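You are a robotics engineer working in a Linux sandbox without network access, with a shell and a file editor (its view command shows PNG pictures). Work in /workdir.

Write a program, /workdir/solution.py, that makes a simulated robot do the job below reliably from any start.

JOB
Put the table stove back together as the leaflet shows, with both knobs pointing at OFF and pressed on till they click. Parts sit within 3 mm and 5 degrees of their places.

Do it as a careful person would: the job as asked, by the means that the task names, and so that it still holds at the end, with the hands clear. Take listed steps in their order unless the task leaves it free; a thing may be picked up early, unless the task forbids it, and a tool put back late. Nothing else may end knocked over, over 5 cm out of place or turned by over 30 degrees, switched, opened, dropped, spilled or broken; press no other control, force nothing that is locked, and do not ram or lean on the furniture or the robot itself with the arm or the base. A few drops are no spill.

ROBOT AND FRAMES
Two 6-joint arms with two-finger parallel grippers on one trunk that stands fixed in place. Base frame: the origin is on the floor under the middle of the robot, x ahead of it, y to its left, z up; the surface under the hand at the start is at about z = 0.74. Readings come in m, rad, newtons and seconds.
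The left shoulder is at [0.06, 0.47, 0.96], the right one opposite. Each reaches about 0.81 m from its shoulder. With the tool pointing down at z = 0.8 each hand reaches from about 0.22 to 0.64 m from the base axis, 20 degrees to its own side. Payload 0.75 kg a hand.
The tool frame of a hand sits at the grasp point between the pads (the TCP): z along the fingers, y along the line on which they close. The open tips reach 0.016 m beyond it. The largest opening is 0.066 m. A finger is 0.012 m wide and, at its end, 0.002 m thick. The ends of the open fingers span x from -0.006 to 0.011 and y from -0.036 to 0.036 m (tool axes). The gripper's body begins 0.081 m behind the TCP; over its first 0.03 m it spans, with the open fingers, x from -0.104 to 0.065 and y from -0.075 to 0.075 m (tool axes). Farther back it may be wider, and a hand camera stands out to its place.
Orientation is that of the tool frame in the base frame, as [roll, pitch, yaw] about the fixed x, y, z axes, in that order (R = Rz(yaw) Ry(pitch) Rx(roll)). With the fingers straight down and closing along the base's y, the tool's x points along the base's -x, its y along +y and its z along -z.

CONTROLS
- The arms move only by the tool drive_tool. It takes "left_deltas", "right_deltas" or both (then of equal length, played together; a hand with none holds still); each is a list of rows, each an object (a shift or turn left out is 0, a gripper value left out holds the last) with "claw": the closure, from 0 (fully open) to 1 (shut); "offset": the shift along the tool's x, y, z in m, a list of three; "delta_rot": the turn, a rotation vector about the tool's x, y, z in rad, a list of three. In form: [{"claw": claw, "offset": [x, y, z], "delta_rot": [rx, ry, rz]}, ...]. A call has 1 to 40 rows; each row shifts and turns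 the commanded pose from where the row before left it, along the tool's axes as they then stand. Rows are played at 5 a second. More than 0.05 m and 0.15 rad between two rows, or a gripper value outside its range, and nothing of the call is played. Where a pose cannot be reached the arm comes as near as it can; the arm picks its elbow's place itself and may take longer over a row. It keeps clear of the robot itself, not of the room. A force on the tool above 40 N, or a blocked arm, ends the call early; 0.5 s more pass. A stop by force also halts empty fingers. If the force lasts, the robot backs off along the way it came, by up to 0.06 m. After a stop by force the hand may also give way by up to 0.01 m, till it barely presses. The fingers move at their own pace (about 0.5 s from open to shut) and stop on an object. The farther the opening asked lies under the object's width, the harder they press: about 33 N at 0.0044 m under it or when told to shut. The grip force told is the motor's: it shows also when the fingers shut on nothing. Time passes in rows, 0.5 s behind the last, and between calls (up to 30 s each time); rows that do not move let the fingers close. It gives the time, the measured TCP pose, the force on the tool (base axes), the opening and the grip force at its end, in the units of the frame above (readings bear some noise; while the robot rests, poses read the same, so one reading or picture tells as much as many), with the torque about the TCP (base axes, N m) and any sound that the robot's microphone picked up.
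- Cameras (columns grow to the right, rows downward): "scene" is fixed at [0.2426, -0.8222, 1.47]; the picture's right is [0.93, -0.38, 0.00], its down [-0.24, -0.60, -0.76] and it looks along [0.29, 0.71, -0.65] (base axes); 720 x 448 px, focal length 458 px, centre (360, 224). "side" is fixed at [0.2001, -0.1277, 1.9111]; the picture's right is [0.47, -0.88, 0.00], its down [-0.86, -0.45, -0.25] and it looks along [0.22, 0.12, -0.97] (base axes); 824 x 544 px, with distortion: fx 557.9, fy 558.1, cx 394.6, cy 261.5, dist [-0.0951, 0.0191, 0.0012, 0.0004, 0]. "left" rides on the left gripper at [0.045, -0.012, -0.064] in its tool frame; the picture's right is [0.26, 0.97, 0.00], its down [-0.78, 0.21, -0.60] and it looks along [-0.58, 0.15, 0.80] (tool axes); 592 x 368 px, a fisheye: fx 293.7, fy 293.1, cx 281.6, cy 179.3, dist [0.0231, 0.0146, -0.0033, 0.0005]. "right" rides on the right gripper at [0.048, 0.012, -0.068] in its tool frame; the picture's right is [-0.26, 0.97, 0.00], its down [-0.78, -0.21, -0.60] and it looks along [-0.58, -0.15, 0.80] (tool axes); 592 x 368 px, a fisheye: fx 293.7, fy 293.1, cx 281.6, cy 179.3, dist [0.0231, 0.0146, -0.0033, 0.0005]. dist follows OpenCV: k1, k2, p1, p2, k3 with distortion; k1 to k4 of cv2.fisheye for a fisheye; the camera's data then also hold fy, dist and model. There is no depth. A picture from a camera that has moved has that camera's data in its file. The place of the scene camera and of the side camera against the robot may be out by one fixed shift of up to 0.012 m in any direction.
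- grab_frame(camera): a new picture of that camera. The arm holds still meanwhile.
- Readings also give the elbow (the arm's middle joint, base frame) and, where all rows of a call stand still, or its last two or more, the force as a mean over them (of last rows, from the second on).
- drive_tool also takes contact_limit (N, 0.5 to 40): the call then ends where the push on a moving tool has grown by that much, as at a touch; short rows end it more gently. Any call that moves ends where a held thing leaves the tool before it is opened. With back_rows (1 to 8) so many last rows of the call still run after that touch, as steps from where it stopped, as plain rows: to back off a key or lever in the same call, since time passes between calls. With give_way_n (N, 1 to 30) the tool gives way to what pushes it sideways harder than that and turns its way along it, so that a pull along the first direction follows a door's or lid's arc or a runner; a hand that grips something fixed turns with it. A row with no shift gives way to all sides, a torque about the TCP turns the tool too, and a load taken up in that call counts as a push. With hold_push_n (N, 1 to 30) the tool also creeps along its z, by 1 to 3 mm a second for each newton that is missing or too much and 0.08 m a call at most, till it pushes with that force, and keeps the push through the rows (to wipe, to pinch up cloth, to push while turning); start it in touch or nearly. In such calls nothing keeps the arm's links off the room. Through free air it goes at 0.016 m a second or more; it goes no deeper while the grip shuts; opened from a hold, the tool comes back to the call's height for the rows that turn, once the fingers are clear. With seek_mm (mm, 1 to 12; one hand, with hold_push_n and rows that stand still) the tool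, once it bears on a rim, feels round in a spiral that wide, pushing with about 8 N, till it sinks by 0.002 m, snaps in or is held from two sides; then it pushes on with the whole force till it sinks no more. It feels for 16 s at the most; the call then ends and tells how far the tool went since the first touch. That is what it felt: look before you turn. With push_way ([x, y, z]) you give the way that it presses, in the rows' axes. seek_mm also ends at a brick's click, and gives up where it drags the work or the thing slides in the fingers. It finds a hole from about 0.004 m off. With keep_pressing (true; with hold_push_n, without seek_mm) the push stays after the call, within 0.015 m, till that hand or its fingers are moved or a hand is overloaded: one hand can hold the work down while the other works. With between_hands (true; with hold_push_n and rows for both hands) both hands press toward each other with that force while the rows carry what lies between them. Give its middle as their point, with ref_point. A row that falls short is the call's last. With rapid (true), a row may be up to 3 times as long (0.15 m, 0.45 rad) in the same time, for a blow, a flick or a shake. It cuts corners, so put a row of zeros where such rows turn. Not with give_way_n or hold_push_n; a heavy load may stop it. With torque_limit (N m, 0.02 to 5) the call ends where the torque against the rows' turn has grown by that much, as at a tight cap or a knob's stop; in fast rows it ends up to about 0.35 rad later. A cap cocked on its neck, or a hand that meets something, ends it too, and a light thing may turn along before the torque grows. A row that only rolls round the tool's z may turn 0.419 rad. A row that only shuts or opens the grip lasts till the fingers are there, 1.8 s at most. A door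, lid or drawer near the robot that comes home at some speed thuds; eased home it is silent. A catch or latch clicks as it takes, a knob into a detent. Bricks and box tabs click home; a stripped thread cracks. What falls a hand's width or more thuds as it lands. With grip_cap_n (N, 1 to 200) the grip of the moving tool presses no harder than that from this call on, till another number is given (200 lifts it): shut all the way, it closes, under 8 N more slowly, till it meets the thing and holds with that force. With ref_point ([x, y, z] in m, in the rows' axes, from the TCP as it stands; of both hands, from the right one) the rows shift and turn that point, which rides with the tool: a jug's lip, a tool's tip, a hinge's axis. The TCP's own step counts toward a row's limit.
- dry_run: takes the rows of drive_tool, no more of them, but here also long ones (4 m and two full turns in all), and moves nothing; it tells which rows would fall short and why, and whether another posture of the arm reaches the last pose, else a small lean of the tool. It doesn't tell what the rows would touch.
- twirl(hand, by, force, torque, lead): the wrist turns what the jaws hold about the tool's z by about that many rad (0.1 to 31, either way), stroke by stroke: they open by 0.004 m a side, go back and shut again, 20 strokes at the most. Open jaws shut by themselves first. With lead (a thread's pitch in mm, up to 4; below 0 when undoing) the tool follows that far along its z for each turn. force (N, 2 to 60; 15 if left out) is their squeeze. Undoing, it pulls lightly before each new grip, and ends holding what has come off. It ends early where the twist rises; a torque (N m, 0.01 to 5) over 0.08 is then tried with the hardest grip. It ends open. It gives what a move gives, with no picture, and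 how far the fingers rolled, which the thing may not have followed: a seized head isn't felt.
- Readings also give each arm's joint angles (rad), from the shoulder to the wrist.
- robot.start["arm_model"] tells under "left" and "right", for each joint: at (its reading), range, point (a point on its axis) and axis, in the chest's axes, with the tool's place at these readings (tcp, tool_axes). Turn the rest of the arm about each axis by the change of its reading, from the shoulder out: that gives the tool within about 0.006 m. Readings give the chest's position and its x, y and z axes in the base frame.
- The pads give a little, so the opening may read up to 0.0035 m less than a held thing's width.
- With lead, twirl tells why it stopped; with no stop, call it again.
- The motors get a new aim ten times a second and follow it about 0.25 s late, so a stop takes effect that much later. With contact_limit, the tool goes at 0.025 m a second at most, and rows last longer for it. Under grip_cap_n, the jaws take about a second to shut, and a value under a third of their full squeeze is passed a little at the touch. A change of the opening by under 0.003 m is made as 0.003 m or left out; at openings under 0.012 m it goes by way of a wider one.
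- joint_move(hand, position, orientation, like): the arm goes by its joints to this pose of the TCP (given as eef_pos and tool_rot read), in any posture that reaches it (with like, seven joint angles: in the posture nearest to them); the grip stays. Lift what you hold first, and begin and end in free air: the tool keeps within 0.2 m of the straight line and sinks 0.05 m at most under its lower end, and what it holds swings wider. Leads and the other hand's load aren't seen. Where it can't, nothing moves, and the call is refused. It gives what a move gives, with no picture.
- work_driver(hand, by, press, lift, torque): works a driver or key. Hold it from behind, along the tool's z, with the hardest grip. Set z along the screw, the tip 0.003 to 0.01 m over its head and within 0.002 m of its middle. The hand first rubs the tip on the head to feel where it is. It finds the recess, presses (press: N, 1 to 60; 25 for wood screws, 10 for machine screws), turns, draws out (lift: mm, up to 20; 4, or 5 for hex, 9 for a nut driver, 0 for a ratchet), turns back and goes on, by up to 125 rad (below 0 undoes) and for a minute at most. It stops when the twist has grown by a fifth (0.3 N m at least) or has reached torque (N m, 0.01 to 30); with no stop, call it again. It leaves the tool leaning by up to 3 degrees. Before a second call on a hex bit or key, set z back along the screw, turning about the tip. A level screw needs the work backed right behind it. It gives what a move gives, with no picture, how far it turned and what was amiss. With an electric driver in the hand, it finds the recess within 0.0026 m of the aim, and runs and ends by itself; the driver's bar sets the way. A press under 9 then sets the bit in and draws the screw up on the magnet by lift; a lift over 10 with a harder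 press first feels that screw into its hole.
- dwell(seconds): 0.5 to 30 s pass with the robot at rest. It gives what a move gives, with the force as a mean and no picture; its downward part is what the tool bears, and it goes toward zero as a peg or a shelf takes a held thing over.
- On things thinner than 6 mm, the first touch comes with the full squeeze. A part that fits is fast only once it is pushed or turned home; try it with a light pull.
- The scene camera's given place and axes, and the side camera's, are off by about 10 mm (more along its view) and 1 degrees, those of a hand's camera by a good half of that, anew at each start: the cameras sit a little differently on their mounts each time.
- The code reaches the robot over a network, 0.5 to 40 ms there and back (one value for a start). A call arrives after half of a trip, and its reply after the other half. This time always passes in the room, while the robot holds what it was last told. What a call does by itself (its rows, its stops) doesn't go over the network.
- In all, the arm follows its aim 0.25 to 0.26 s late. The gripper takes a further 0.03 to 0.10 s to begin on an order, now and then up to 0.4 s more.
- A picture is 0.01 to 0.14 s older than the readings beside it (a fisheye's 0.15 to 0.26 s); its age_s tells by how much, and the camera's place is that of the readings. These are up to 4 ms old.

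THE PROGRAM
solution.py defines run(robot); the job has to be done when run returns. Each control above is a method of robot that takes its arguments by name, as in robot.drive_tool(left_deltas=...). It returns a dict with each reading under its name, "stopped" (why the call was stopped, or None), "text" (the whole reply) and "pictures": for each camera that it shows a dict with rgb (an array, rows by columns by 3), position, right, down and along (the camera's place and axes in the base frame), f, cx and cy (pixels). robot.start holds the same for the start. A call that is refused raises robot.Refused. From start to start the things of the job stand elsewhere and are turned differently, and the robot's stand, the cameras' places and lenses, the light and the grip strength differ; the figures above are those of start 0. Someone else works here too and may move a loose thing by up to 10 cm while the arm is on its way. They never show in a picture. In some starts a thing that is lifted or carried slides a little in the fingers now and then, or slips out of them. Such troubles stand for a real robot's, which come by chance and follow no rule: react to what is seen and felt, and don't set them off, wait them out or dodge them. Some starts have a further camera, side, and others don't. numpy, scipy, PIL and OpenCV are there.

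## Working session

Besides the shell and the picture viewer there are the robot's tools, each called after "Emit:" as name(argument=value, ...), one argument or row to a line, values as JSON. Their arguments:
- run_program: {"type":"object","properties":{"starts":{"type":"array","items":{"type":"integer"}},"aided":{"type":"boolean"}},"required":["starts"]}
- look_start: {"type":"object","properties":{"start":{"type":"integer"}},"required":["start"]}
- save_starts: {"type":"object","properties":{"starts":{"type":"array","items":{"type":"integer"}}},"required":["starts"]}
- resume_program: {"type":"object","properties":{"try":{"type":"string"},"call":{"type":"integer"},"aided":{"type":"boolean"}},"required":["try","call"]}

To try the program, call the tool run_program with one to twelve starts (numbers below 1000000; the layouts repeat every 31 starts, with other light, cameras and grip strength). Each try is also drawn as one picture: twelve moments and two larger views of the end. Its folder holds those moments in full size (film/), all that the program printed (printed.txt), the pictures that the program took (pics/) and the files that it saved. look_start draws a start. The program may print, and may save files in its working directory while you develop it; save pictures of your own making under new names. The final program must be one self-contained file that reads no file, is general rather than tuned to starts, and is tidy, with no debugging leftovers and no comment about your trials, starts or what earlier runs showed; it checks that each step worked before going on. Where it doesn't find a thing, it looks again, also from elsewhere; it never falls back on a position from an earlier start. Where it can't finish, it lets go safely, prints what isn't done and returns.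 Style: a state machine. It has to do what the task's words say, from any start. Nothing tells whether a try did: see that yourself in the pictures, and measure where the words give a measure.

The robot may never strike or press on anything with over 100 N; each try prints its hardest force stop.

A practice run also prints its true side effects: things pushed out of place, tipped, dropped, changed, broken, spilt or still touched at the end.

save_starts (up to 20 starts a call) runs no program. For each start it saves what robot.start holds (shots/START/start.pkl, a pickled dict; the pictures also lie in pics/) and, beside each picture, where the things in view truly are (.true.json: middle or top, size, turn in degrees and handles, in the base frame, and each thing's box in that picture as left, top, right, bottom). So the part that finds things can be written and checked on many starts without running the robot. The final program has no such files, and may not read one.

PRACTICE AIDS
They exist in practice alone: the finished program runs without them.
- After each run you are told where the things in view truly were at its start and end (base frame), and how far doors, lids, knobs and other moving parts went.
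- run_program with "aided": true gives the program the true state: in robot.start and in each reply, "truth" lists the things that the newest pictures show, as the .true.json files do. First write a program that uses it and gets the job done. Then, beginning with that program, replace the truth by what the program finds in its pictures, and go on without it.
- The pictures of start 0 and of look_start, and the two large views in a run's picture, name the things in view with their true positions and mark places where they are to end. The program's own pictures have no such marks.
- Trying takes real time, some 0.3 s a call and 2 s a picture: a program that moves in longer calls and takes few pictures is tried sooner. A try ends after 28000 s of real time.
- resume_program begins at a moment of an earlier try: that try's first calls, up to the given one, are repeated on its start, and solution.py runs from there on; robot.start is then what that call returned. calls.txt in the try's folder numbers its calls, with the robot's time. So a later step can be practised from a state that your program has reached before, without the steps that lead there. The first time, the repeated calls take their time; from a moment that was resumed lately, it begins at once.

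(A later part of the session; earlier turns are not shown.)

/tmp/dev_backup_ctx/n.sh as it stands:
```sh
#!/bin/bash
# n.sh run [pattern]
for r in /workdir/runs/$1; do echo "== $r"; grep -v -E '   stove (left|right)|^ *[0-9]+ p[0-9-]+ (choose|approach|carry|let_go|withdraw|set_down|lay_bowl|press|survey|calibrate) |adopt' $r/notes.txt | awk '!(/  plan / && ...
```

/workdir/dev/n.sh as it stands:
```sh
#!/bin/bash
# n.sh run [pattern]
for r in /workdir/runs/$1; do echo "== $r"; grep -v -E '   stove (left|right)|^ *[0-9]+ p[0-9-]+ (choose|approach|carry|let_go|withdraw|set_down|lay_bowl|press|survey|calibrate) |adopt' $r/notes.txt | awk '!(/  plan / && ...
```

```bash
cd /workdir/dev; cat p6_room.py p7_find.py
```

```text
# ---------------------------------------------------------------------------
# The room: what stands where, and ways for the hands that keep clear of it
# ---------------------------------------------------------------------------

BODY_POINTS = np.array([(x, y, z) for z in (-81, -111) for x in np.linspace(-104, 65, 8)
                        for y in np.linspace(-75, 75, 7) if z == -81 or abs(y) == 75 or x in (-104, 65)]
                       + [(x, y, z) for x, z in ((38, -72), (58, -57)) for y in (-25, 0, 25)]
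                       + [(45 * math.cos(k), 45 * math.sin(k), z) for z in (-155, -200) for k in range(6)]) * MM
GAZE_START, GAZE = np.array([0.0475, 0, -0.0675]), unit(np.array([-0.5, 0, 0.87]))
BACK = pose([0, 0, -0.022])
SHUT_TIPS = np.concatenate([finger_corners(0, side, np.arange(16, 0, -0.25) * MM).reshape(-1, 3) for side in (1, -1)])
# Ways through the air: the least height, and the wrist's reach halfway (None: by way of the hand's home)
WAYS = [*itertools.product((0, 0.86, 0.89, 0.92, 0.96, 1.0), (0.7, 0.53, 0.45)),
        (0.92, None), (1.0, None), (1.05, None)]
# Free spots on the left half of the stove: to stand a lying part up, and to turn an upturned one over
STANDS, TURNING_STANDS = [(-0.1, 0.19), (-0.1, 0.125)], [(-0.072, 0.17), (-0.072, 0.125)]


def finger_points(opening):
    depths = np.array([16, 10, 3, -5, -14, -24, -36, -50, -64]) * MM
    return np.concatenate([finger_corners(opening, side, depths).reshape(-1, 3) for side in (1, -1)])


def hand_points(opening):
    return np.vstack([BODY_POINTS, finger_points(opening)])


def carried(tools, points):
    """The points as each of the tool poses carries them."""
    return points @ tools[..., :3, :3].swapaxes(-1, -2) + tools[..., None, :3, 3]


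def distance_to(frame, points, low, high, radius=None):
    """How far the points are from a box, or from a cylinder between two heights; below 0 inside it."""
    local = apply(inverse(frame), points)
    if radius is None:
        beyond = np.maximum(np.array(low) - local, local - np.array(high))
    else:
        beyond = np.stack([np.hypot(local[..., 0], local[..., 1]) - radius,
                           np.maximum(low - local[..., 2], local[..., 2] - high)], -1)
    return np.linalg.norm(np.maximum(beyond, 0), axis=-1) + np.minimum(beyond.max(-1), 0)


def shortage(value, wanted, least):
    """A cost: 0 from the wanted value on, 1 at the least that will do, and very high below that."""
    share = np.maximum(wanted - value, 0) / (wanted - least)
    return share ** 2 + 100 * np.maximum(share - 1, 0)


def pokes(arm, point):
    """Tool poses that bring the lowest corner of the shut fingers to the point."""
    x, y, _ = point - SHOULDERS[arm.name]
    tools = np.array([pose(axes=tool_axes(math.atan2(y, x) + heading, lean))
                      for heading in span(45 * DEG, 15 * DEG) for lean in np.arange(0, 56, 5) * DEG])
    tips = carried(tools, SHUT_TIPS)
    tools[:, :3, 3] = point - tips[range(len(tools)), tips[..., 2].argmin(1)]
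    return tools


def driven_to(tools, seat, way):
    """How far along the way, from its seat, the shut fingers inside a bowl make it stand at least."""
    points = carried(tools, SHUT_TIPS) - seat[:3, 3]
    radii = np.interp(points[..., 2], *BOWL_WALL.T, right=1)
    return (points @ way - np.sqrt(np.maximum(radii ** 2 - (points @ np.cross(UP, way)) ** 2, 0))).max(-1)


class Plan:
    """The arm for a part, its tool in the part's frame, and that frame where it is taken and where it goes."""

    def __init__(self, cost, arm, kind, grasp, start, goal, final):
        self.cost, self.arm = cost, arm
        self.take, self.hold, self.give = kind.takes[grasp], kind.holds[grasp], kind.gives[grasp]
        self.start, self.goal, self.final = start, goal, final
        self.mouth = STOVE_Z + kind.mouth if final else goal[2, 3]


class Room:
    def __init__(self):
        self.stove, self.stove_known = pose([0.58, 0, STOVE_Z]), False
        self.parts = parts_in_order()

    def move_stove(self, stove):
        """The stove stands elsewhere now, and the parts in their seats with it."""
        for part in self.parts:
            if part.seated:
                part.place = stove @ inverse(self.stove) @ part.place
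        self.stove = stove

    def gaps(self, points, ignored=None):
        """How far sets of points stay from the stove, its leaflet, the robot's deck and the parts."""
        half = apply(inverse(self.stove), points)
        half[..., 1] = abs(half[..., 1])
        quarter = abs(half - np.array([*WELLS['left'], 0]) * MM)
        gaps = [distance_to(self.stove, points, (-0.131, -0.236, -0.1), (0.131, 0.236, 0)),
                distance_to(self.stove, points, (0.16, -0.23, -0.1), (0.5, 0.23, 0.2)),
                distance_to(pose(np.array([*LUG, 0]) * MM), quarter, 0, 0.007, 0.008),
                distance_to(pose(np.array([*SPINDLES['left'], 0]) * MM), half, 0, 0.016, 0.004),
                distance_to(pose(), points, (-1, -1, 0), (0.18, 1, 0.835))]
        gaps += [distance_to(part.place, points, 0, part.kind.height, part.kind.radius)
                 for part in self.parts if part.place is not None and part is not ignored]
        return np.min([gap.min(-1) for gap in gaps], 0)

    def clearance(self, points, ignored=None):
        """The same with the boards, and with what may lie on the table beyond them."""
        beyond = abs(apply(inverse(self.stove), points)[..., 1]) - 0.52
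        floor = BOARD_Z + np.clip(beyond, 0, 0.045)
        return np.minimum(self.gaps(points, ignored), (points[..., 2] - floor).min(-1))

    def gaze(self, arm, aim, heading, lean, distance):
        """A safe pose near the wished one from which the hand's camera looks at the aim."""
        turns, leans = span(60 * DEG, 15 * DEG), np.arange(-10, 61, 5) * DEG
        wishes = np.array(list(itertools.product(turns, leans, (0, 0.03, 0.07))))
        tools = np.array([pose(aim, tool_axes(heading + turn, tilt)) @ pose(-GAZE_START - (distance + farther) * GAZE)
                          for turn, tilt, farther in wishes])
        costs = (abs(wishes - [0, lean, 0]) @ [1, 2, 5] + 3 * shortage(arm.freedom(tools), 0.25, 0.03)
                 + 3 * shortage(self.clearance(carried(tools, hand_points(FULL_OPENING))), 0.045, 0.025))
        return tools[costs.argmin()] if costs.min() < 8 else None

    def route(self, arm, target, load):
        """The joint angles to pass on the first of the ways to the target that keeps hand and load clear."""
        points = np.vstack([hand_points(arm.opening), load])
        ends = np.array([arm.tool, target])
        at_ends = self.clearance(carried(ends, points))
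        best, most = None, 0.002
        for height, reach in WAYS:
            first, last = (arm.drawn_in(shifted(end, max(height - end[2, 3], 0) * UP), max(norm(arm.wrist(end)), 0.595))
                           for end in ends)
            halfway = arm.tool_at(arm.joints_for(np.array([first, last])).mean(0))
            if reach is None:
                middle = [arm.home]
            else:
                middle = [arm.drawn_in(halfway, reach)] if norm(arm.wrist(halfway)) > reach else []
            stops = np.clip(arm.joints_for(np.array([first, *middle, last, target])), JOINT_LOW, JOINT_HIGH)
            tools = np.array([arm.tool_at(a + share * (b - a)) for a, b in zip([arm.joints, *stops], stops)
                              for share in np.linspace(0, 1, 2 + int(abs(b - a).max() / 0.04))])
            from_ends = np.linalg.norm(tools[:, None, :3, 3] - ends[:, :3, 3], axis=2)
            unavoidable = (at_ends - 0.003 + 0.25 * from_ends).min(1)
            rooms = self.clearance(carried(tools, points))
            room = rooms[rooms < unavoidable].min(initial=0.02)
            if room >= 0.02:
                return stops
            if room > most:
                best, most = stops, room + 0.002
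        return best

    def hand_cost(self, arm, tools, part):
        """How awkward the tool poses are for the arm, and how near its body comes to things."""
        joints = arm.joints_for(tools)
        return (shortage(arm.freedom(tools), 0.4, 0.0) + shortage(arm.freedom(tools @ BACK), 0.3, 0.0)
                + 0.1 * abs(joints[..., 3]) + 0.04 * abs(joints[..., 5])
                + shortage(self.clearance(carried(tools, BODY_POINTS), part), 0.03, 0.002))

    def take_cost(self, arm, part, starts):
        """The cost of each grasp on the part, for each of the frames by which it may be taken."""
        kind = part.kind
        tools = starts @ kind.takes[:, None]
        fingers = carried(tools, finger_points(kind.opening))
        floor = apply(part.place, kind.hull)[:, 2].min()
        return (self.hand_cost(arm, tools, part) + shortage(self.gaps(fingers, part), 0.012, -0.002)
                + shortage(fingers[..., 2].min(-1) - floor, 0.002, -0.001) + 2 * starts[:, 2, 1] ** 2)

    def push(self, arm, part, offset):
        """The way in which to push a bowl that is so far off its seat, and the tool's pose at the end of the push."""
        seat, pushes = part.seat(self.stove), []
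        for turn in span(45 * DEG, 15 * DEG):
            way = rot_z(turn) @ unit(-offset)
            tools = pokes(arm, seat[:3, 3] + 0.055 * way + 0.014 * UP)
            tools[:, :3, 3] -= driven_to(tools, seat, way)[:, None] * way
            costs = (self.hand_cost(arm, tools, part) + shortage(arm.freedom(pose(-0.012 * way) @ tools), 0.1, 0.0)
                     + 4 * turn ** 2 + 700 * abs(driven_to(pose(0.001 * UP) @ tools, seat, way)))
            pushes.append((costs.min(), way, tools[costs.argmin()]))
        cost, way, tool = min(pushes, key=lambda push: push[0])
        note(f'  push cost {cost:.1f} lean {tilt_of(-tool)/DEG:.0f} way', way[:2] * 10)  #dbg
        return (way, tool) if cost < 8 else None

    def goals(self, part):
        """The frames in which the part may be set down, with their costs: its seat, or a free spot on the stove."""
        seats = part.seat(self.stove) @ (TURNS_BETWEEN_LUGS if part.kind is BOWL else part.kind.turns)
        goals = [(seats, 0, True)]
        if part.kind in BURNERS.values():
            goals += [(seats @ pose(rise * UP), 100 * rise, True) for rise in (0.009, 0.017)]
        if part.kind in CAPS.values():
            goals += [(seats @ pose(tilt * part.kind.radius * UP, rot_y(-tilt)), 15 * tilt, True)
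                      for tilt in (5 * DEG, 10 * DEG)]
        if tilt_of(part.start()) > 120 * DEG:
            goals = self.stands(part, TURNING_STANDS, [math.pi], 4)
            for tilt in part.kind.righted:
                goals += self.stands(part, TURNING_STANDS, [tilt, -tilt], tilt)
        elif tilt_of(part.start()) > 35 * DEG:
            goals += self.stands(part, STANDS, [0], 0.5)
        return goals

    def stands(self, part, spots, tilts, cost):
        """The free spots on the part's side of the stove as goals, at which it is tilted in one of these ways."""
        kind, goals = part.kind, []
        for x, y in spots:
            stand = self.stove @ pose([x, y if part.side == 'left' else -y, 0])
            if self.gaps(apply(stand, kind.hull) + 0.03 * UP, part) > 0.02:
                frames = [stand @ ALL_TURNS @ kind.resting(np.zeros(3), rot_y(tilt)) for tilt in tilts]
                goals.append((np.concatenate(frames), cost + 3 * (0.19 - y), False))
        return goals

    def plan(self, arms, part, near=None):
        """The best way to take the part and set it down: unlike those that failed, and with a tool pose like near."""
        kind, plans = part.kind, []
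        starts = part.start() @ kind.turns

        def unlike(tool):
            return np.linalg.norm((starts @ kind.takes[:, None] - tool)[..., :3, :3], axis=(2, 3))

        liking = (sum(np.maximum(1 - unlike(tool), 0) for _, tool in part.failures[-3:])
                  + (0 if near is None else 0.3 * unlike(near)))
        for arm in arms:
            takes = self.take_cost(arm, part, starts) + (0 if arm.name == part.side else 0.3)
            for goals, extra, final in self.goals(part) if takes.min() < 5 else ():
                gives = self.hand_cost(arm, goals @ kind.gives[:, None], part)
                costs = takes + (kind.costs * (1 if final else 0.3) + gives.min(1) + extra)[:, None]
                costs = np.where(costs < 8, costs + liking, math.inf)
                k, turn = np.unravel_index(costs.argmin(), costs.shape)
                plans.append(Plan(costs[k, turn], arm, kind, k, starts[turn], goals[gives[k].argmin()], final))
        return min((plan for plan in plans if plan.cost < math.inf), key=lambda plan: plan.cost, default=None)


# ---------------------------------------------------------------------------
# Finding the stove, and the arms' errors from pictures of it
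# ---------------------------------------------------------------------------

def search_stove(view, shape, guess, reach, turn):
    """The best fit of the stove within that reach and turn of a guess."""
    step = max(0.005, reach / 30)
    places = grid(guess, span(reach, step), span(reach, step), yaws=span(turn, 2.5 * DEG))
    outline = [column[::2] for column in shape.outline(view, guess)]
    starts = peaks(places, view.scan(outline, places, 4), 5, 0.012)
    fits = [fit([view], shape, place, 0.03, 0.07, (16, 12, 9, 7, 5, 3, 2, 2)) for place in starts]
    return max(fits, key=lambda found: found.met, default=Fit(guess))


def level_stove(views, shape, guesses):
    """The level stove, near one of the guesses, that suits the views best."""
    fits = [fit(views, shape, pose([*guess[:2, 3], STOVE_Z], rot_z(yaw_of(guess))), (0.01, 0.01, 0.0002),
                (0.0002, 0.0002, 0.03), (8, 6, 4, 3, 2)) for guess in guesses]
    best = max(fits, key=lambda found: found.met * (found.quality > 0.55))
    return best.place if best.quality > 0.55 else guesses[0]


def calibrate(arms, sightings, stove):
    """Sets the arms' errors so that all sightings (arm, joints, stove from the camera, its information)
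    agree on one level stove, and gives that stove."""
    size = len(ERROR_SIZES)
    state = np.concatenate([arm.errors for arm in arms] + [stove[:2, 3], [yaw_of(stove)]])
    stiffness = np.concatenate([1 / ERROR_SIZES ** 2 for _ in arms] + [np.zeros(3)])

    def adopt(values):
        for k, arm in enumerate(arms):
            arm.set_errors(values[k * size:(k + 1) * size])
        place = pose([*values[-3:-1], STOVE_Z], rot_z(values[-1]))
        return place, np.array([difference(place, arm.tool_at(joints) @ arm.mount @ seen)
                                for arm, joints, seen, _ in sightings])

    floor = np.diag([0.0004 ** 2] * 3 + [0.001 ** 2] * 3)
    weights = np.array([np.linalg.inv(0.5 * np.linalg.inv(sighting[3] + np.eye(6)) + floor) for sighting in sightings])
    trust = np.ones(len(sightings))
    for _ in range(5):
        misses = adopt(state)[1]
        gains = np.stack([adopt(state + 1e-6 * e)[1] - misses for e in np.eye(len(state))], -1) / 1e-6
        weighted = gains.swapaxes(1, 2) @ weights * trust[:, None, None]
        state = state - np.linalg.solve((weighted @ gains).sum(0) + np.diag(stiffness + 1e-6),
                                        (weighted @ misses[..., None]).sum(0)[:, 0] + stiffness * state)
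        stove, misses = adopt(state)
        squares = np.einsum('ni,nij,nj->n', misses, weights, misses)
        trust = 1 / (1 + squares / 40)
    return stove


# ---------------------------------------------------------------------------
# Finding the parts
# ---------------------------------------------------------------------------

def likely_places(views, shape, guesses, reach, step, rises=(0,)):
    """Places round the guesses, with their quick scores in the views."""
    places, scores = [], []
    for guess in guesses:
        places.append(grid(guess, span(reach, step), span(reach, step), rises))
        scores.append(np.zeros(len(places[-1])))
        for view in views:
            blur = min(max(round(0.6 * step * view.focal[0] / norm(guess[:3, 3] - view.camera[:3, 3])), 1.5), 4)
            outline = shape.outline(view, guess)
            outline = [column[::1 + len(column) // 70] for column in outline]
            scores[-1] += np.maximum(view.scan(outline, places[-1], blur), 0) * view.tint(shape, places[-1])
    return np.concatenate(places), np.concatenate(scores)


def best_fit(views, shape, guesses, reach, step, rises=(0,), shift=0.004, turn=0.08):
    """The best fit of the shape within that reach of one of the guesses."""
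    places, scores = likely_places(views, shape, guesses, reach, step, rises)
    each = len(places) // len(guesses)
    tops = sorted((first + scores[first:first + each].argmax() for first in range(0, len(places), each)),
                  key=lambda k: -scores[k])
    starts = list(places[tops[:3]]) + peaks(places, scores, 3, 2 * step)[1:]
    fits = [fit(views, shape, start, shift, turn, (7, 5, 4, 3, 2, 2)) for start in starts]
    for found in fits:
        found.score *= np.mean([view.tint(shape, found.place[None]) for view in views])
    strains = [8 * abs(found.place[2, 3] - start[2, 3]) + 0.2 * norm(found.place[:3, 2] - start[:3, 2])
               for found, start in zip(fits, starts)]
    return fits[np.argmax([found.score - strain for found, strain in zip(fits, strains)])]


def ground(stove, point):
    """The spot under a point, on the stove or else between table and board."""
    x, y, _ = apply(inverse(stove), point)
    return np.array([*point[:2], STOVE_Z if abs(x) < 0.13 and abs(y) < 0.235 else (TABLE_Z + BOARD_Z) / 2])


def seeing(views, kind, place):
    """The views that show most of a part at that place, the nearest first."""
    hull = apply(place, kind.hull)
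    distances = [norm(view.camera[:3, 3] - place[:3, 3]) for view in views]
    return [views[k] for k in np.argsort(distances)
            if distances[k] < 0.42 and views[k].sees(views[k].project(hull)).mean() > 0.5][:3]


def sightings(views, kind, stove):
    """The fits of a kind of part on and round the stove, wherever the views may show one."""
    tile, found = 0.06, []
    spots = [ground(stove, place[:3, 3]) for place in grid(stove, span(0.6, tile), span(0.6, tile))]
    spots = [spot for spot in spots if min(norm((spot - shoulder)[:2]) for shoulder in SHOULDERS.values()) < 0.82
             and 0.18 < spot[0] and abs(apply(inverse(stove), spot)[1]) < 0.62]
    for view in views:
        guesses = [pose(spot) for spot in spots if seeing([view], kind, pose(spot))]
        if not guesses:
            continue
        for seed in peaks(*likely_places([view], kind.shape, guesses, tile / 2, 0.004), 3, 1.2 * kind.radius):
            if all(norm((seed[:3, 3] - other.place[:3, 3])[:2]) > 0.012 or other.score < 0.6 for other in found):
                postures, around = kind.postures(seed[:3, 3]), 0.021 if len(kind.tilts) > 1 else 0.009
                first = best_fit([view], kind.shape, postures, around, 0.003, turn=0.15)
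                if first.score > 0.4:
                    found.append(closer_fit(seeing(views, kind, first.place) or [view], kind, stove, first.place))
    return found


def closer_fit(views, kind, stove, guess):
    """The best fit of a part close to a guess, resting in whichever way."""
    spot, upturned = ground(stove, apply(guess, kind.middle)), kind.family == 'cap' and tilt_of(guess) > 90 * DEG
    guesses = [guess] + ([kind.resting(spot, rot_y(math.pi))] if upturned else kind.postures(spot))
    found = best_fit(views, kind.shape, guesses, 0.008, 0.002, (-0.003, 0.003), 0.005, 0.12)
    if kind is SUPPORT:
        turned = [found.place @ pose(axes=rot_z(yaw)) for yaw in np.arange(0, kind.repeat, 2 * DEG)]
        found = max(found, best_fit(views, kind.shape, turned, 0, 0.002), key=lambda found: found.score)
    return found


def side_up(view, kind, place):
    """The place, but upside down for a cap that shows the rim of its spigot: a sharp edge on much of a circle."""
    if kind.family != 'cap' or tilt_of(place) > 90 * DEG:
        return place
    over, spokes = place @ CAP_OVER, np.array([rot_z(k * math.pi / 48)[:, 0] for k in range(96)])
    face = np.zeros(view.clear.shape, np.uint8)
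    border = view.project(apply(over, (kind.radius - 0.0025) * spokes + 0.0065 * UP))
    cv2.fillConvexPoly(face, np.rint(border).astype(np.int32), 1)
    shades = np.where(face & view.clear, np.log(view.image.mean(-1) + 10), np.nan).astype(np.float32)
    across = span(2, 0.5)
    rings = (11.7 + across[:, None, None]) * MM * spokes
    pixels = view.project(carried(grid(over, span(0.004, 0.0005), span(0.004, 0.0005)), rings.reshape(-1, 3)))
    arcs = cv2.remap(shades, pixels.astype(np.float32), None, cv2.INTER_LINEAR).reshape(-1, len(across), 12, 8).mean(-1)
    smooth = np.vander(across, 3)
    sharpness = np.nan_to_num((arcs - smooth @ np.linalg.pinv(smooth) @ arcs).std(1))
    note(f'  spigot {np.sort(sharpness)[:, 7].max() * 100:.2f}')  #dbg
    return over if np.sort(sharpness)[:, 7].max() > 0.02 else place


def fit_in_hand(view, kind, tool, held):
    """The best fit of a held part, which may have slid down or swung since it was last seen."""
    expected, best, most = tool @ inverse(held), None, -math.inf
    loose, shift = (((0, -5, 5), (0, -5, 5, -10, 10)), 0.002) if kind is BOWL else (((0,), (0,)), 0.0013)
    swings, turn = ((0,), 0.015) if kind.family in ('cap', 'knob') else ((0, -8, 8, -18, 18), 0.035)
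    for slide, swung, droop, aside in itertools.product((0, 3, 6, 10), swings, *loose):
        slip = pose(PAD + [aside * MM, 0, 0], rot_x(droop * DEG) @ rot_y(swung * DEG)) @ pose(-PAD)
        start = shifted(tool @ slip @ inverse(held), -slide * MM * UP)
        found = fit([view], kind.shape, start, shift, turn, (7, 5, 3, 2))
        step = difference(expected @ pose(kind.middle), found.place @ pose(kind.middle))
        worth = found.score - (5 if kind is BOWL else 10) * norm(step[:3]) - 0.25 * norm(step[3:5])
        if worth > most:
            best, most = found, worth
    return best


def bowl_offset(view, part, stove):
    """How far a bowl in its well is from the jet's axis, or None where the view does not show both."""
    def near(shape, place, rise, turn):
        return max((fit([view], shape, start, (0.003, 0.003, rise), turn, (5, 4, 3, 2, 2))
                    for start in grid(place, span(0.002, 0.002), span(0.002, 0.002))), key=lambda found: found.met)

    bowl = near(BOWL.shape, part.seat(stove), 0.0015, 0.002)
    jet = near(jet_shape(part.side), pose(bowl.place[:3, 3] - BOWL.seat * UP), 1e-5, 1e-5)
    note(f'  bowl q{bowl.quality:.2f}/{bowl.met} jet q{jet.quality:.2f}/{jet.met}', (bowl.place[:3, 3] - jet.place[:3, 3])[:2] * 1000, (jet.place[:3, 3] + BOWL.seat * UP - part.seat(stove)[:3, 3]) * 1000, true_of(JOB[0], view, BOWL, part.seat(stove))); keep(view, BOWL, bowl.place, 'bowl')  #dbg
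    if bowl.quality > 0.5 and jet.quality > 0.5 and jet.met > 7:
        return (bowl.place[:3, 3] - jet.place[:3, 3]) * [1, 1, 0]
    return None


def overlap(kind, place, other):
    """Whether a part of that kind at that place would stand where another part stands."""
    if other.place is None or other.seated and kind.family != other.kind.family:
        return False
    apart = norm((apply(place, kind.middle) - apply(other.place, other.kind.middle))[:2])
    if SUPPORT in (kind, other.kind) and min(kind.radius, other.kind.radius) < 0.04:
        return False
    return apart < 0.7 * (kind.radius + other.kind.radius)
```

```bash
cd /workdir/dev; sed -n 1,290p p8_job.py
```

```text
# ---------------------------------------------------------------------------
# The job, as a state machine: each state is a method that returns the next
# ---------------------------------------------------------------------------

# Looks: the aim in the stove's frame (mm) on the left side, heading and lean (degrees), distance (mm)
CALIBRATION_LOOKS = [(-60, 60, -20, 0, 300), (-45, 80, -60, 20, 240), (-35, 80, 5, 30, 220), (-20, 110, -95, 25, 320),
                     (-110, 60, -10, 15, 340)]
SURVEY_LOOKS = [(-195, 50, -30, 5, 250), (-200, 170, 10, 0, 250), (-200, 290, -10, 0, 270), (-140, 420, 0, 0, 320),
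                (70, 420, 0, 10, 310)]
STOVE_LOOKS = [(10, 120, -30, 15, 230), (-80, 45, -30, 15, 210)]
SLACK = np.array([0.9, 0.9, 1.5, 25, 25, 30]) * 0.001
NO_LOAD = np.zeros((0, 3))
MOST_TRIES, MOST_TROUBLES = 8, 40


class Hindered(Exception):
    """A move could not be made."""


class Job:
    def __init__(self, robot):
        self.robot, self.room = robot, Room()
        self.arms = [Arm(robot, name) for name in SHOULDERS]
        self.part = self.plan = self.arm = None
        self.held = self.taken_at = self.target = None
        self.stove_doubted = self.stove_checked = False
        self.troubles = self.inspections = 0

    def run(self):
        state = self.calibrate
        while state:
            note(state.__name__, self.part)  #dbg
            try:
                state = state()
            except (Hindered, self.robot.Refused) as trouble:
                print(f'{self.part or "looking"}: {trouble}')
                note('  TROUBLE', trouble)  #dbg
                self.troubles += 1
                if state == self.finish:
                    return
                if self.troubles > MOST_TROUBLES:
                    state = self.finish
                else:
                    state = self.let_down if state == self.put_back else self.recover

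    # -- Moving and looking

    def travel(self, arm, target):
        """Takes a hand to the target through free air, with the other hand at its home."""
        other = self.arms[1 - self.arms.index(arm)]
        if target is not arm.home and norm(other.tool[:3, 3] - other.home[:3, 3]) > 0.03:
            self.travel(other, other.home)
        holding = arm is self.arm and self.held is not None
        route = self.room.route(arm, target, apply(inverse(self.held), self.part.kind.hull) if holding else NO_LOAD)
        if route is None:
            raise Hindered('no clear way')
        for joints in route:
            if abs(joints - arm.joints).max() > 0.04 and not arm.sweep(joints):
                raise Hindered(arm.reply['stopped'])
        self.glide(arm, target)

    @staticmethod
    def glide(arm, target, pace=0.012):
        if not arm.glide(target, pace):
            raise Hindered(arm.reply['stopped'] or 'out of reach')

    def look_at(self, arm, aim, heading, lean, distance):
        """A view of a point, or None where the arm cannot get one."""
        tool = self.room.gaze(arm, aim, heading, lean, distance)
        if tool is None:
            return None
        self.travel(arm, tool)
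        return arm.look()

    def look_round(self, arm, looks, height):
        side = 1 if arm.name == 'left' else -1
        for x, y, heading, lean, distance in looks:
            aim = apply(self.room.stove, [x * MM, side * y * MM, height - STOVE_Z])
            view = self.look_at(arm, aim, side * heading * DEG, lean * DEG, distance * MM)
            if view:
                yield view

    def nearest_arm(self, point):
        return min(self.arms, key=lambda arm: norm(point - SHOULDERS[arm.name]))

    def stove_shape(self):
        return stove_shape([part.side for part in self.room.parts if part.kind is BOWL and part.seated])

    def covers(self):
        return [(part.kind.shape, part.place) for part in self.room.parts if part.seated and part.kind is not BOWL]

    def offset_in(self, view, near):
        """By how much the view shows the stove, near a point, away from where it is known to be."""
        stove = self.room.stove
        view.covers += self.covers()
        found = fit([view], self.stove_shape(), stove, 0.0013, 0.004)
        offset = apply(found.place @ inverse(stove), near) - near
        note(f'  stove q{found.quality:.2f}/{found.met}', offset * 1000); keep(view, None, found.place, 'stove')  #dbg
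        self.stove_doubted = found.quality < 0.6 or norm(offset) > 0.003
        return offset if found.quality > 0.55 else np.zeros(3)

    def adopt(self, fits, wanted):
        """Gives the best of the fits (kind, fit) to those of the wanted parts that have no place yet."""
        for kind, found in sorted(fits, key=lambda pair: -pair[1].score):
            part = next((part for part in wanted if part.kind is kind and part.place is None), None)
            if part is None:
                continue
            failed_there = sum(norm(found.place[:3, 3] - spot) < 0.02 for spot, _ in part.failures)
            if found.score < 0.53 + 0.06 * failed_there:
                continue
            rivals = [other for other in self.room.parts if overlap(kind, found.place, other)]
            if all(not other.seated and other not in wanted and other.score < found.score + 0.03 for other in rivals):
                for other in rivals:
                    other.place = None
                part.place, part.score = found.place, found.score
                note_fit(self, part, found, 'adopt')  #dbg
        for left, right in zip(self.room.parts[::2], self.room.parts[1::2]):
            if left.kind is right.kind and not left.seated and not right.seated:
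                aside = [0 if part.place is None else apply(inverse(self.room.stove), part.place[:3, 3])[1]
                         for part in (left, right)]
                if aside[0] < aside[1]:
                    left.place, right.place, left.score, right.score = right.place, left.place, right.score, left.score

    def holds(self):
        low, high = self.part.kind.widths
        return low < self.arm.opening < high

    def look_at_load(self):
        """Measures how the part sits in the fingers, and gives the view."""
        kind, view, tool = self.part.kind, self.arm.look(), self.arm.tool
        if not self.holds():
            raise Hindered('it slipped out')
        found = fit_in_hand(view, kind, tool, self.held)
        note(f'  load w {self.arm.opening*1000:.1f} q{found.quality:.2f}/{found.met}', difference(inverse(self.held) @ pose(kind.middle), inverse(tool) @ found.place @ pose(kind.middle))[:5] * 1000, true_of(self, view, kind, found.place)); keep(view, kind, found.place, 'load')  #dbg
        if found.quality > 0.5:
            self.held = inverse(found.place) @ tool
        view.covers = [(kind.shape, tool @ inverse(self.held))]
        return view

    def lift_height(self):
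        return 0.095 if self.part.kind is BOWL else 0.035

    # -- States

    def calibrate(self):
        """Finds the stove, and from pictures of it how far arms and cameras are from their readings."""
        shape, seen = stove_shape(), []

        def sight(arm, view, reach, turn):
            found = search_stove(view, shape, self.room.stove, reach, turn)
            note('  stove', arm.name, f'{found.quality:.2f}/{found.met}', quiet=True)  #dbg
            if found.quality > 0.6 and found.met > 60:
                seen.append((arm, view.joints, inverse(view.camera) @ found.place, found.information))
                self.room.stove = calibrate(self.arms, seen, found.place if len(seen) == 1 else self.room.stove)

        views = {arm: [arm.view_of(self.robot.start)] for arm in self.arms}
        for arm in self.arms:
            arm.find_mount(views[arm])
            sight(arm, views[arm][0], 0.2, 15 * DEG)
        for arm in self.arms:
            for k, look in enumerate(CALIBRATION_LOOKS):
                arm.grip(0.033 if k in (0, 2) else FULL_OPENING)
                for view in self.look_round(arm, [look], STOVE_Z if seen else STOVE_Z + 0.08):
                    views[arm].append(view)
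                    arm.find_mount(views[arm]) if k in (0, 4) else None
                    sight(arm, view, *((0.05, 7 * DEG) if seen else (0.2, 15 * DEG)))
        if min(sum(sighting[0] is arm for sighting in seen) for arm in self.arms) < 2:
            print('the stove was not found')
            return self.finish
        self.room.stove_known = True
        return self.survey

    def survey(self):
        """Finds the loose parts."""
        views = [view for arm in reversed(self.arms) for view in self.look_round(arm, SURVEY_LOOKS, BOARD_Z)]
        stove, parts = self.room.stove, self.room.parts
        kinds = list({part.kind: None for part in parts})
        self.adopt([(kind, found) for kind in kinds for found in sightings(views, kind, stove)], parts)
        return self.choose

    def check_stove(self):
        """Finds the stove anew with a free hand's camera, in case it has been moved."""
        holding, shape, old = self.held is not None, self.stove_shape(), self.room.stove
        arm = next(arm for arm in self.arms if (arm is self.arm) != holding)
        arm.grip(FULL_OPENING)
        views = list(self.look_round(arm, CALIBRATION_LOOKS[2:], STOVE_Z))
        for view in views:
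            view.covers = self.covers()
        guesses = [old] + [search_stove(view, shape, old, 0.11, 15 * DEG).place for view in views]
        stove = level_stove(views, shape, guesses)
        note('  stove now', difference(old, stove) * 1000)  #dbg
        self.stove_doubted, self.stove_checked = False, True
        if abs(apply(inverse(old) @ stove, STOVE_CORNERS) - STOVE_CORNERS).max() > 0.0035:
            self.room.move_stove(stove)
            self.plan.goal = stove @ inverse(old) @ self.plan.goal
            if not holding:
                self.part.place, self.part.seated = None, False
        return self.carry if holding else self.choose

    def choose(self):
        """Takes up the first step of the leaflet that is not done."""
        self.part = next((part for part in self.room.parts if not (part.seated and part.centred)), None)
        if self.part is None:
            return self.inspect if self.inspections < 3 else self.finish
        self.part.tries += 1
        if self.part.seated:
            self.part.centred = self.part.tries > MOST_TRIES
            return self.check_bowl
        if self.part.tries > MOST_TRIES:
            return self.finish
        return self.find if self.part.place is None else self.approach

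    def find(self):
        """Looks for the part: first where it was last seen, then all over the table."""
        part, stove = self.part, self.room.stove
        own = next(arm for arm in self.arms if arm.name == part.side)

        def looks():
            if part.last_seen is not None:
                arm = self.nearest_arm(part.last_seen)
                arm.grip(FULL_OPENING)
                spot = ground(stove, part.last_seen)
                x, y, _ = spot - SHOULDERS[arm.name]
                for turn in (-35, 35):
                    yield self.look_at(arm, spot, math.atan2(y, x) + turn * DEG, 10 * DEG, 0.25)
            for arm in sorted(self.arms, key=lambda arm: arm is not own):
                arm.grip(FULL_OPENING)
                yield from self.look_round(arm, SURVEY_LOOKS, BOARD_Z)
                yield from self.look_round(arm, STOVE_LOOKS, STOVE_Z)

        views = []
        for view in filter(None, looks()):
            views.append(view)
            if len(views) >= 2:
                fits = sightings(views[-2:], part.kind, stove)
                fits.append(best_fit(views[-2:], part.kind.shape, [part.seat(stove)], 0.006, 0.002, (-0.002, 0.002)))
                self.adopt([(part.kind, found) for found in fits], [part])
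                if part.place is not None:
                    part.seated = part.sits(stove) and (part.clicked or part.kind is not KNOB)
                    return self.choose if part.seated else self.approach
        return self.choose

    def approach(self):
        """Brings a hand before the part and looks at it from there, till plan and picture agree."""
        part, near = self.part, None
        if part.kind is BOWL and norm((part.place - part.seat(self.room.stove))[:3, 3]) < 0.025:
            return self.slide_bowl
        for _ in range(4):
            part.last_seen = apply(part.place, part.kind.middle)
            self.plan = plan = self.room.plan(self.arms, part, near)
            if plan is None:
                note('  NO PLAN')  #dbg
                break
            arm, tool = plan.arm, plan.start @ plan.take
            note(f'  plan {arm.name} cost {plan.cost:.2f} lean {tilt_of(-tool)/DEG:.0f}>{tilt_of(-plan.goal@plan.give)/DEG:.0f} final {plan.final}')  #dbg
            if near is not None and arm is self.arm and (abs(difference(near, tool)) < [0.02] * 3 + [0.3] * 3).all():
                return self.take
            self.arm, near = arm, tool
            arm.grip(part.kind.opening)
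            before, top = tool @ pose([0, 0, -0.035]), apply(part.place, part.kind.hull)[:, 2].max()
            self.travel(arm, shifted(before, max(top + 0.038 - before[2, 3], 0.012) * UP))
            view = arm.look()
            found = closer_fit([view], part.kind, self.room.stove, part.place)
            note_fit(self, part, found, 'pre')  #dbg
            if not found.convincing:
                part.failures.append((part.place[:3, 3], tool))
                break
            part.place = side_up(view, part.kind, found.place)
        part.place = None
        return self.choose

    def take(self):
        """Closes the fingers on the part and lifts it."""
        part, plan, arm = self.part, self.plan, self.arm
        tool = plan.start @ plan.take
        part.failures.append((part.place[:3, 3], tool))
        self.glide(arm, tool @ BACK)
        arm.settle(tool @ BACK, PAD, 1.4 * SLACK, 4)
        self.glide(arm, tool, 0.005)
        if norm(arm.miss(tool, PAD, arm.joints)[:3]) > 0.008:
            raise Hindered('the fingers met something')
        arm.settle(tool, PAD, 1.3 * SLACK, 5)
        miss = arm.miss(tool, PAD, arm.joints)[:3] * 1000  #dbg
        arm.grip(0)
        note(f'  closed {arm.opening*1000:.1f} {arm.squeeze:.0f}', miss)  #dbg
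        if not self.holds():
            raise Hindered('the grip missed')
        part.failures.pop()
```

```bash
cd /workdir/dev; sed -n 290,540p p8_job.py
```

```text
        part.failures.pop()
        step = difference(plan.take @ pose(PAD), inverse(plan.start) @ arm.tool @ pose(PAD))
        as_met = nudged(plan.hold @ pose(PAD), step * [1, 0, 1, 0, 1, 0]) @ pose(-PAD)
        self.held = plan.hold if part.kind is BOWL else as_met
        self.taken_at, self.stove_checked, arm.sounds = arm.tool, False, ''
        if part.kind is KNOB and part.sits(self.room.stove):
            return self.press
        part.place, part.clicked = None, False
        self.glide(arm, shifted(arm.tool, 0.012 * UP), 0.003)
        self.glide(arm, shifted(arm.tool, self.lift_height() * UP), 0.008)
        self.look_at_load()
        return self.carry

    def carry(self):
        """Carries the part to above its goal, and measures part and goal in one picture."""
        kind, plan, arm = self.part.kind, self.plan, self.arm
        tool = plan.goal @ (plan.give if kind is BOWL else self.held)
        lowest = apply(tool @ inverse(self.held), kind.hull)[:, 2].min()
        self.travel(arm, shifted(tool, (plan.mouth + 0.018 - lowest) * UP))
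        self.target = shifted(plan.goal, self.offset_in(self.look_at_load(), plan.goal[:3, 3]))
        if self.stove_doubted and not self.stove_checked:
            return self.check_stove
        return self.lay_bowl if kind is BOWL else self.set_down

    def lay_bowl(self):
        """Lands the far edge of the hanging bowl behind the well, and lowers the near edge."""
        arm = self.arm
        tool = self.target @ self.plan.give
        hanging, pads = tool @ inverse(self.held), apply(tool, PAD)
        level = pose(pads, swing(hanging[:3, 2], UP)) @ pose(-pads) @ hanging
        onward = unit((level[:3, 3] - pads) * [1, 1, 0])
        far, goal = BOWL.radius * onward - BOWL.seat * UP, self.target[:3, 3] - 0.002 * onward
        landing = shifted(tool, goal + far - apply(hanging @ inverse(level), level[:3, 3] + far))
        ending = shifted(tool, goal - level[:3, 3] + 0.018 * UP)
        self.glide(arm, shifted(landing, 0.008 * UP), 0.008)
        arm.settle(shifted(landing, 0.008 * UP), PAD, 2 * SLACK, 3)
        self.glide(arm, landing, 0.004)
        self.glide(arm, ending, 0.005)
        arm.settle(ending, PAD, 2 * SLACK, 2)
        note('  end miss', arm.miss(ending, PAD, arm.joints)[:3] * 1000, f'w {arm.opening*1000:.1f}', 'far', self.room.stove[:3, :3].T @ onward)  #dbg
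        self.part.place, self.held = self.target, None
        o = f'  release F {arm.force}'  #dbg
        arm.grip(0.026)
        o += f' {arm.force}'  #dbg
        self.glide(arm, shifted(arm.tool, 0.002 * UP - 0.014 * onward), 0.003)
        note(o, arm.force)  #dbg
        return self.withdraw

    def set_down(self):
        """Lowers the part to its goal; where it stands on a rim, feels for the hole."""
        kind, plan, arm = self.part.kind, self.plan, self.arm
        tool, foot = self.target @ self.held, inverse(self.held)[:3, 3]
        over = shifted(tool, (plan.mouth + 0.003 - plan.goal[2, 3]) * UP)
        self.glide(arm, over, 0.005)
        arm.settle(over, foot, SLACK)
        o = f'  down {arm.miss(over, foot, arm.joints)[:3]*1000}'  #dbg

        def height():
            return -arm.miss(tool, foot, arm.joints)[2]

        stalls = 0
        while height() > 0.0025 and stalls < 2:
            before = height()
            self.glide(arm, shifted(tool, max(before - 0.005, 0.0005) * UP), 0.002)
            stalls = stalls + (2 if arm.force[2] > 15 else 1) if before - height() < 0.001 else 0
            m = arm.miss(tool, foot, arm.joints) * -1000; o += f' ({m[0]:.1f},{m[1]:.1f},{m[2]:.1f})F{arm.force[2]:.0f}'  #dbg
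        note(o)  #dbg
        standing = 0.008 if kind is KNOB else 0.0045
        if height() > standing and plan.final and kind is not SUPPORT:
            arm.seek(8)
            note('  sought', arm.miss(tool, foot, arm.joints)[:3] * -1000, arm.force)  #dbg
        if not self.holds():
            raise Hindered('it slipped out')
        if height() > standing:
            self.glide(arm, shifted(arm.tool, 0.015 * UP), 0.004)
            self.part.tries += 1
            return self.carry if self.part.tries % 4 else self.put_back
        if kind is KNOB and plan.final:
            return self.press
        arm.settle(shifted(tool, (max(height(), 0) + 0.0005) * UP), foot, SLACK * [1, 1, 1.3, 1, 1, 1], 6)
        note('  rest', arm.miss(tool, foot, arm.joints)[:3] * -1000)  #dbg
        return self.let_go

    def press(self):
        """Presses the knob on till it clicks."""
        arm, part, strain = self.arm, self.part, 0
        while True:
            part.clicked |= 'snap' in arm.sounds or 'click' in arm.sounds
            if part.clicked or strain > 0.045 or arm.force[2] > 31:
                break
            before = arm.tool
            self.glide(arm, shifted(before, -0.004 * UP), 0.003)
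            strain += max(0.004 - (before[2, 3] - arm.tool[2, 3]), 0.001)
        note('  press', arm.force, f'{strain * 1000:.0f}', part.clicked)  #dbg
        self.glide(arm, shifted(arm.tool, strain * UP), 0.004)
        return self.let_go

    def let_go(self):
        self.part.place, self.held = self.arm.tool @ inverse(self.held), None
        self.arm.grip(self.part.kind.opening)
        return self.withdraw

    def withdraw(self):
        """Draws the hand back, and sees whether the part sits in its place."""
        part, stove, arm = self.part, self.room.stove, self.arm
        part.last_seen = part.place[:3, 3]
        self.glide(arm, shifted(arm.tool @ pose([0, 0, -0.012]), 0.008 * UP), 0.004)
        self.glide(arm, shifted(arm.tool @ pose([0, 0, -0.025]), 0.012 * UP), 0.008)
        arm.grip(FULL_OPENING)
        view = arm.look()
        guesses = [part.place, pose(part.seat(stove)[:3, 3], self.plan.goal[:3, :3])][:1 + self.plan.final]
        found = best_fit([view], part.kind.shape, guesses, 0.006, 0.0015, (-0.002, 0.002), 0.003, 0.05)
        view.covers = [(part.kind.shape, found.place)] * (part.kind is not BOWL)
        part.seated = part.kind is BOWL
        found.place = shifted(side_up(view, part.kind, found.place), -self.offset_in(view, part.last_seen))
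        note_after(self, view, found)  #dbg
        part.place, part.score = found.place if found.convincing else None, found.score
        strict = part.kind is SUPPORT and part.tries < 3
        part.seated = part.sits(stove, 0.0023 if strict else 0.0045) and (part.clicked or part.kind is not KNOB)
        if part.kind is BOWL and not part.seated:
            part.place = None
        return self.check_stove if self.stove_doubted else self.choose

    def slide_bowl(self):
        """Presses on the raised side of a bowl that is wedged in its well, and slides it home."""
        part, seat = self.part, self.part.seat(self.room.stove)
        self.arm = arm = self.nearest_arm(seat[:3, 3])
        flange = 0.070 * unit((part.place - seat)[:3, 3] * [1, 1, 0]) + BOWL.height * UP
        end = seat[:3, 3] + flange
        tools = pokes(arm, end)
        tool = tools[self.room.hand_cost(arm, tools, part).argmin()]
        start = shifted(tool, part.place[:3, 3] + swing(UP, part.place[:3, 2]) @ flange - end)
        note('  slide', (part.place - seat)[:3, 3] * 1000, (start - tool)[:3, 3] * 1000, f'lean {tilt_of(-tool)/DEG:.0f}')  #dbg
        arm.grip(0)
        self.travel(arm, shifted(start, 0.03 * UP))
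        self.glide(arm, shifted(start, 0.004 * UP), 0.006)
        arm.settle(shifted(start, 0.004 * UP), PAD, 2 * SLACK, 3)
        self.glide(arm, shifted(start, -0.005 * UP), 0.002)
        note('  slid', arm.miss(start, PAD, arm.joints)[:3] * -1000, arm.force)  #dbg
        self.glide(arm, shifted(tool, -0.002 * UP), 0.002)
        note('  slid', arm.miss(tool, PAD, arm.joints)[:3] * -1000, arm.force)  #dbg
        self.glide(arm, shifted(arm.tool, 0.03 * UP), 0.006)
        part.place, part.last_seen = None, end - flange
        return self.choose

    def check_bowl(self):
        """The bowl has play in its well: sees whether it has to be pushed to the middle."""
        part, stove = self.part, self.room.stove
        jet = part.seat(stove)[:3, 3] - BOWL.seat * UP
        self.arm = arm = self.nearest_arm(jet)
        arm.grip(FULL_OPENING)
        x, y, _ = jet - SHOULDERS[arm.name]
        views = (self.look_at(arm, jet, math.atan2(y, x) + turn * DEG, 20 * DEG, 0.17) for turn in (0, 35, -35))
        offsets = (bowl_offset(view, part, stove) for view in views if view)
        offset = next((offset for offset in offsets if offset is not None), None)
        if offset is not None and norm(offset) > 0.0018 and len(part.pushes) < MOST_TRIES:
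            push = self.room.push(arm, part, offset)
            if push:
                part.pushes.append(push)
                return self.push_bowl
        if offset is None or norm(offset) > 0.003:
            print(f'the {part} may lie off the middle of its well')
        part.centred = True
        return self.choose

    def push_bowl(self):
        """Pushes the bowl from inside with the shut fingers: farther after a short push, less after a long one."""
        part, arm = self.part, self.arm
        seat, (way, tool) = part.seat(self.room.stove), part.pushes[-1]
        aim = 0.0008 * sum(first @ second for (first, _), (second, _) in zip(part.pushes, part.pushes[1:])) - 0.0009
        arm.grip(0)
        self.travel(arm, shifted(tool, 0.03 * UP - 0.012 * way))
        self.glide(arm, shifted(tool, -0.012 * way), 0.008)
        arm.settle(shifted(tool, -0.009 * way), PAD, 2 * SLACK, 3)
        o = f'  pushing {aim * 1000:.1f}'  #dbg
        for step in range(8):
            short = aim - driven_to(arm.tool, seat, way)
            o += f' {driven_to(arm.tool, seat, way) * 1000:.1f}'  #dbg
            if short < 0.0011:
                break
            self.glide(arm, shifted(tool, (aim - 0.35 * min(short, 0.009) + 0.0004 * step) * way), 0.002)
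        note(o, arm.miss(tool, PAD, arm.joints)[:3] * -1000)  #dbg
        self.glide(arm, shifted(tool, -0.012 * way), 0.005)
        self.glide(arm, shifted(tool, 0.03 * UP - 0.012 * way), 0.008)
        return self.check_bowl

    def recover(self):
        """After a hindered move or a lost grip: frees the hand, and has the part looked for anew."""
        if self.held is not None and self.holds():
            return self.put_back
        if self.held is not None:
            self.part.last_seen, self.held = apply(self.arm.tool, PAD), None
        for arm in self.arms:
            if arm.tool[2, 3] < 0.9:
                if self.part and arm.opening > 0.0005:
                    arm.grip(max(arm.opening, self.part.kind.opening))
                arm.glide(shifted(arm.tool @ pose([0, 0, -0.02]), 0.03 * UP), 0.008)
        if self.part is None:
            return self.survey if self.room.stove_known else self.calibrate
        if not self.part.seated:
            self.part.place = None
        return self.choose

    def put_back(self):
        """Takes the part back to where it came from."""
        self.glide(self.arm, shifted(self.arm.tool, 0.02 * UP), 0.005)
        self.travel(self.arm, shifted(self.taken_at, self.lift_height() * UP))
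        return self.let_down

    def let_down(self):
        """Lowers the part till it is borne, and opens the fingers."""
        arm = self.arm
        for _ in range(60):
            before = arm.tool
            if not arm.glide(shifted(before, -0.006 * UP), 0.004) or arm.force[2] > 9 or before[2, 3] < TABLE_Z + 0.02:
                break
        self.part.last_seen, self.held = apply(arm.tool, PAD), None
        return self.recover

    def inspect(self):
        """Looks the stove over, and has whatever is no longer in its place done again."""
        self.inspections += 1
        for arm in self.arms:
            arm.grip(FULL_OPENING)
            views = list(self.look_round(arm, STOVE_LOOKS, STOVE_Z))
            for part in self.room.parts[4:]:
                shown = seeing(views, part.kind, part.place) if part.side == arm.name else []
                if shown:
                    found = best_fit(shown, part.kind.shape, [part.place], 0.004, 0.002, shift=0.003, turn=0.04)
                    note_fit(self, part, found, 'inspect')  #dbg
                    part.place = found.place if found.score > 0.25 else None
                    if not part.sits(self.room.stove, 0.006):
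                        part.seated, part.place = False, None
        return self.finish if all(part.seated for part in self.room.parts) else self.choose

    def finish(self):
        """Tells what is not done, lets go, and takes the hands away."""
        for part in self.room.parts:
            if not part.seated:
                print(f'not done: the {part} is not in its place')
        if self.held is not None:
            self.let_down()
            self.recover()
        for arm in self.arms:
            self.travel(arm, arm.home)


def run(robot):
    Job(robot).run()
```

```bash
cd /workdir/dev; ./n.sh 036_start10 'plan|NO PLAN|pre ' | head -40; ./n.sh 036_start18 'plan|NO PLAN|pre ' | head -40
```

```text
== /workdir/runs/036_start10
p21 plan left cost 0.88 lean 26>40 final True
p22 pre left drip bowl s0.70 q0.81/79 at [-133.7 390.2 -50.4] tilt 1 moved [0. 0.9 -0.1]
p25 plan right cost 0.13 lean 25>35 final True
p26 pre right drip bowl s0.69 q0.78/90 at [-182.8 -433.9 -51.1] tilt 1 moved [0.8 0.8 -0.6]
p26 plan right cost 0.14 lean 25>35 final True
p29 plan left cost 0.33 lean 15>64 final False
p30 pre left small burner s0.60 q0.73/49 at [-231.3 236.7 -48.4] tilt 1 moved [0.9 0.7 -1.1]
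p33 NO PLAN
p35 NO PLAN
p37 NO PLAN
p39 NO PLAN
p41 NO PLAN
p43 NO PLAN
p45 NO PLAN
== /workdir/runs/036_start18
p21 plan left cost 0.15 lean 26>35 final True
p22 pre left drip bowl s0.79 q0.90/95 at [-169.3 434.3 -51.] tilt 0 moved [-1. -0.1 -0.5]
p25 plan right cost 0.17 lean 25>35 final True
p26 pre right drip bowl s0.76 q0.87/97 at [-195.4 -452.9 -50.8] tilt 1 moved [0.4 0.6 0.5]
p29 plan left cost 0.30 lean 15>64 final False
p30 pre left small burner s0.73 q0.90/60 at [-232.6 205.4 -40.8] tilt 0 moved [-0.1 -1.3 -0.4]
p33 NO PLAN
p35 NO PLAN
p37 NO PLAN
p39 NO PLAN
p41 NO PLAN
p43 NO PLAN
p45 NO PLAN
```

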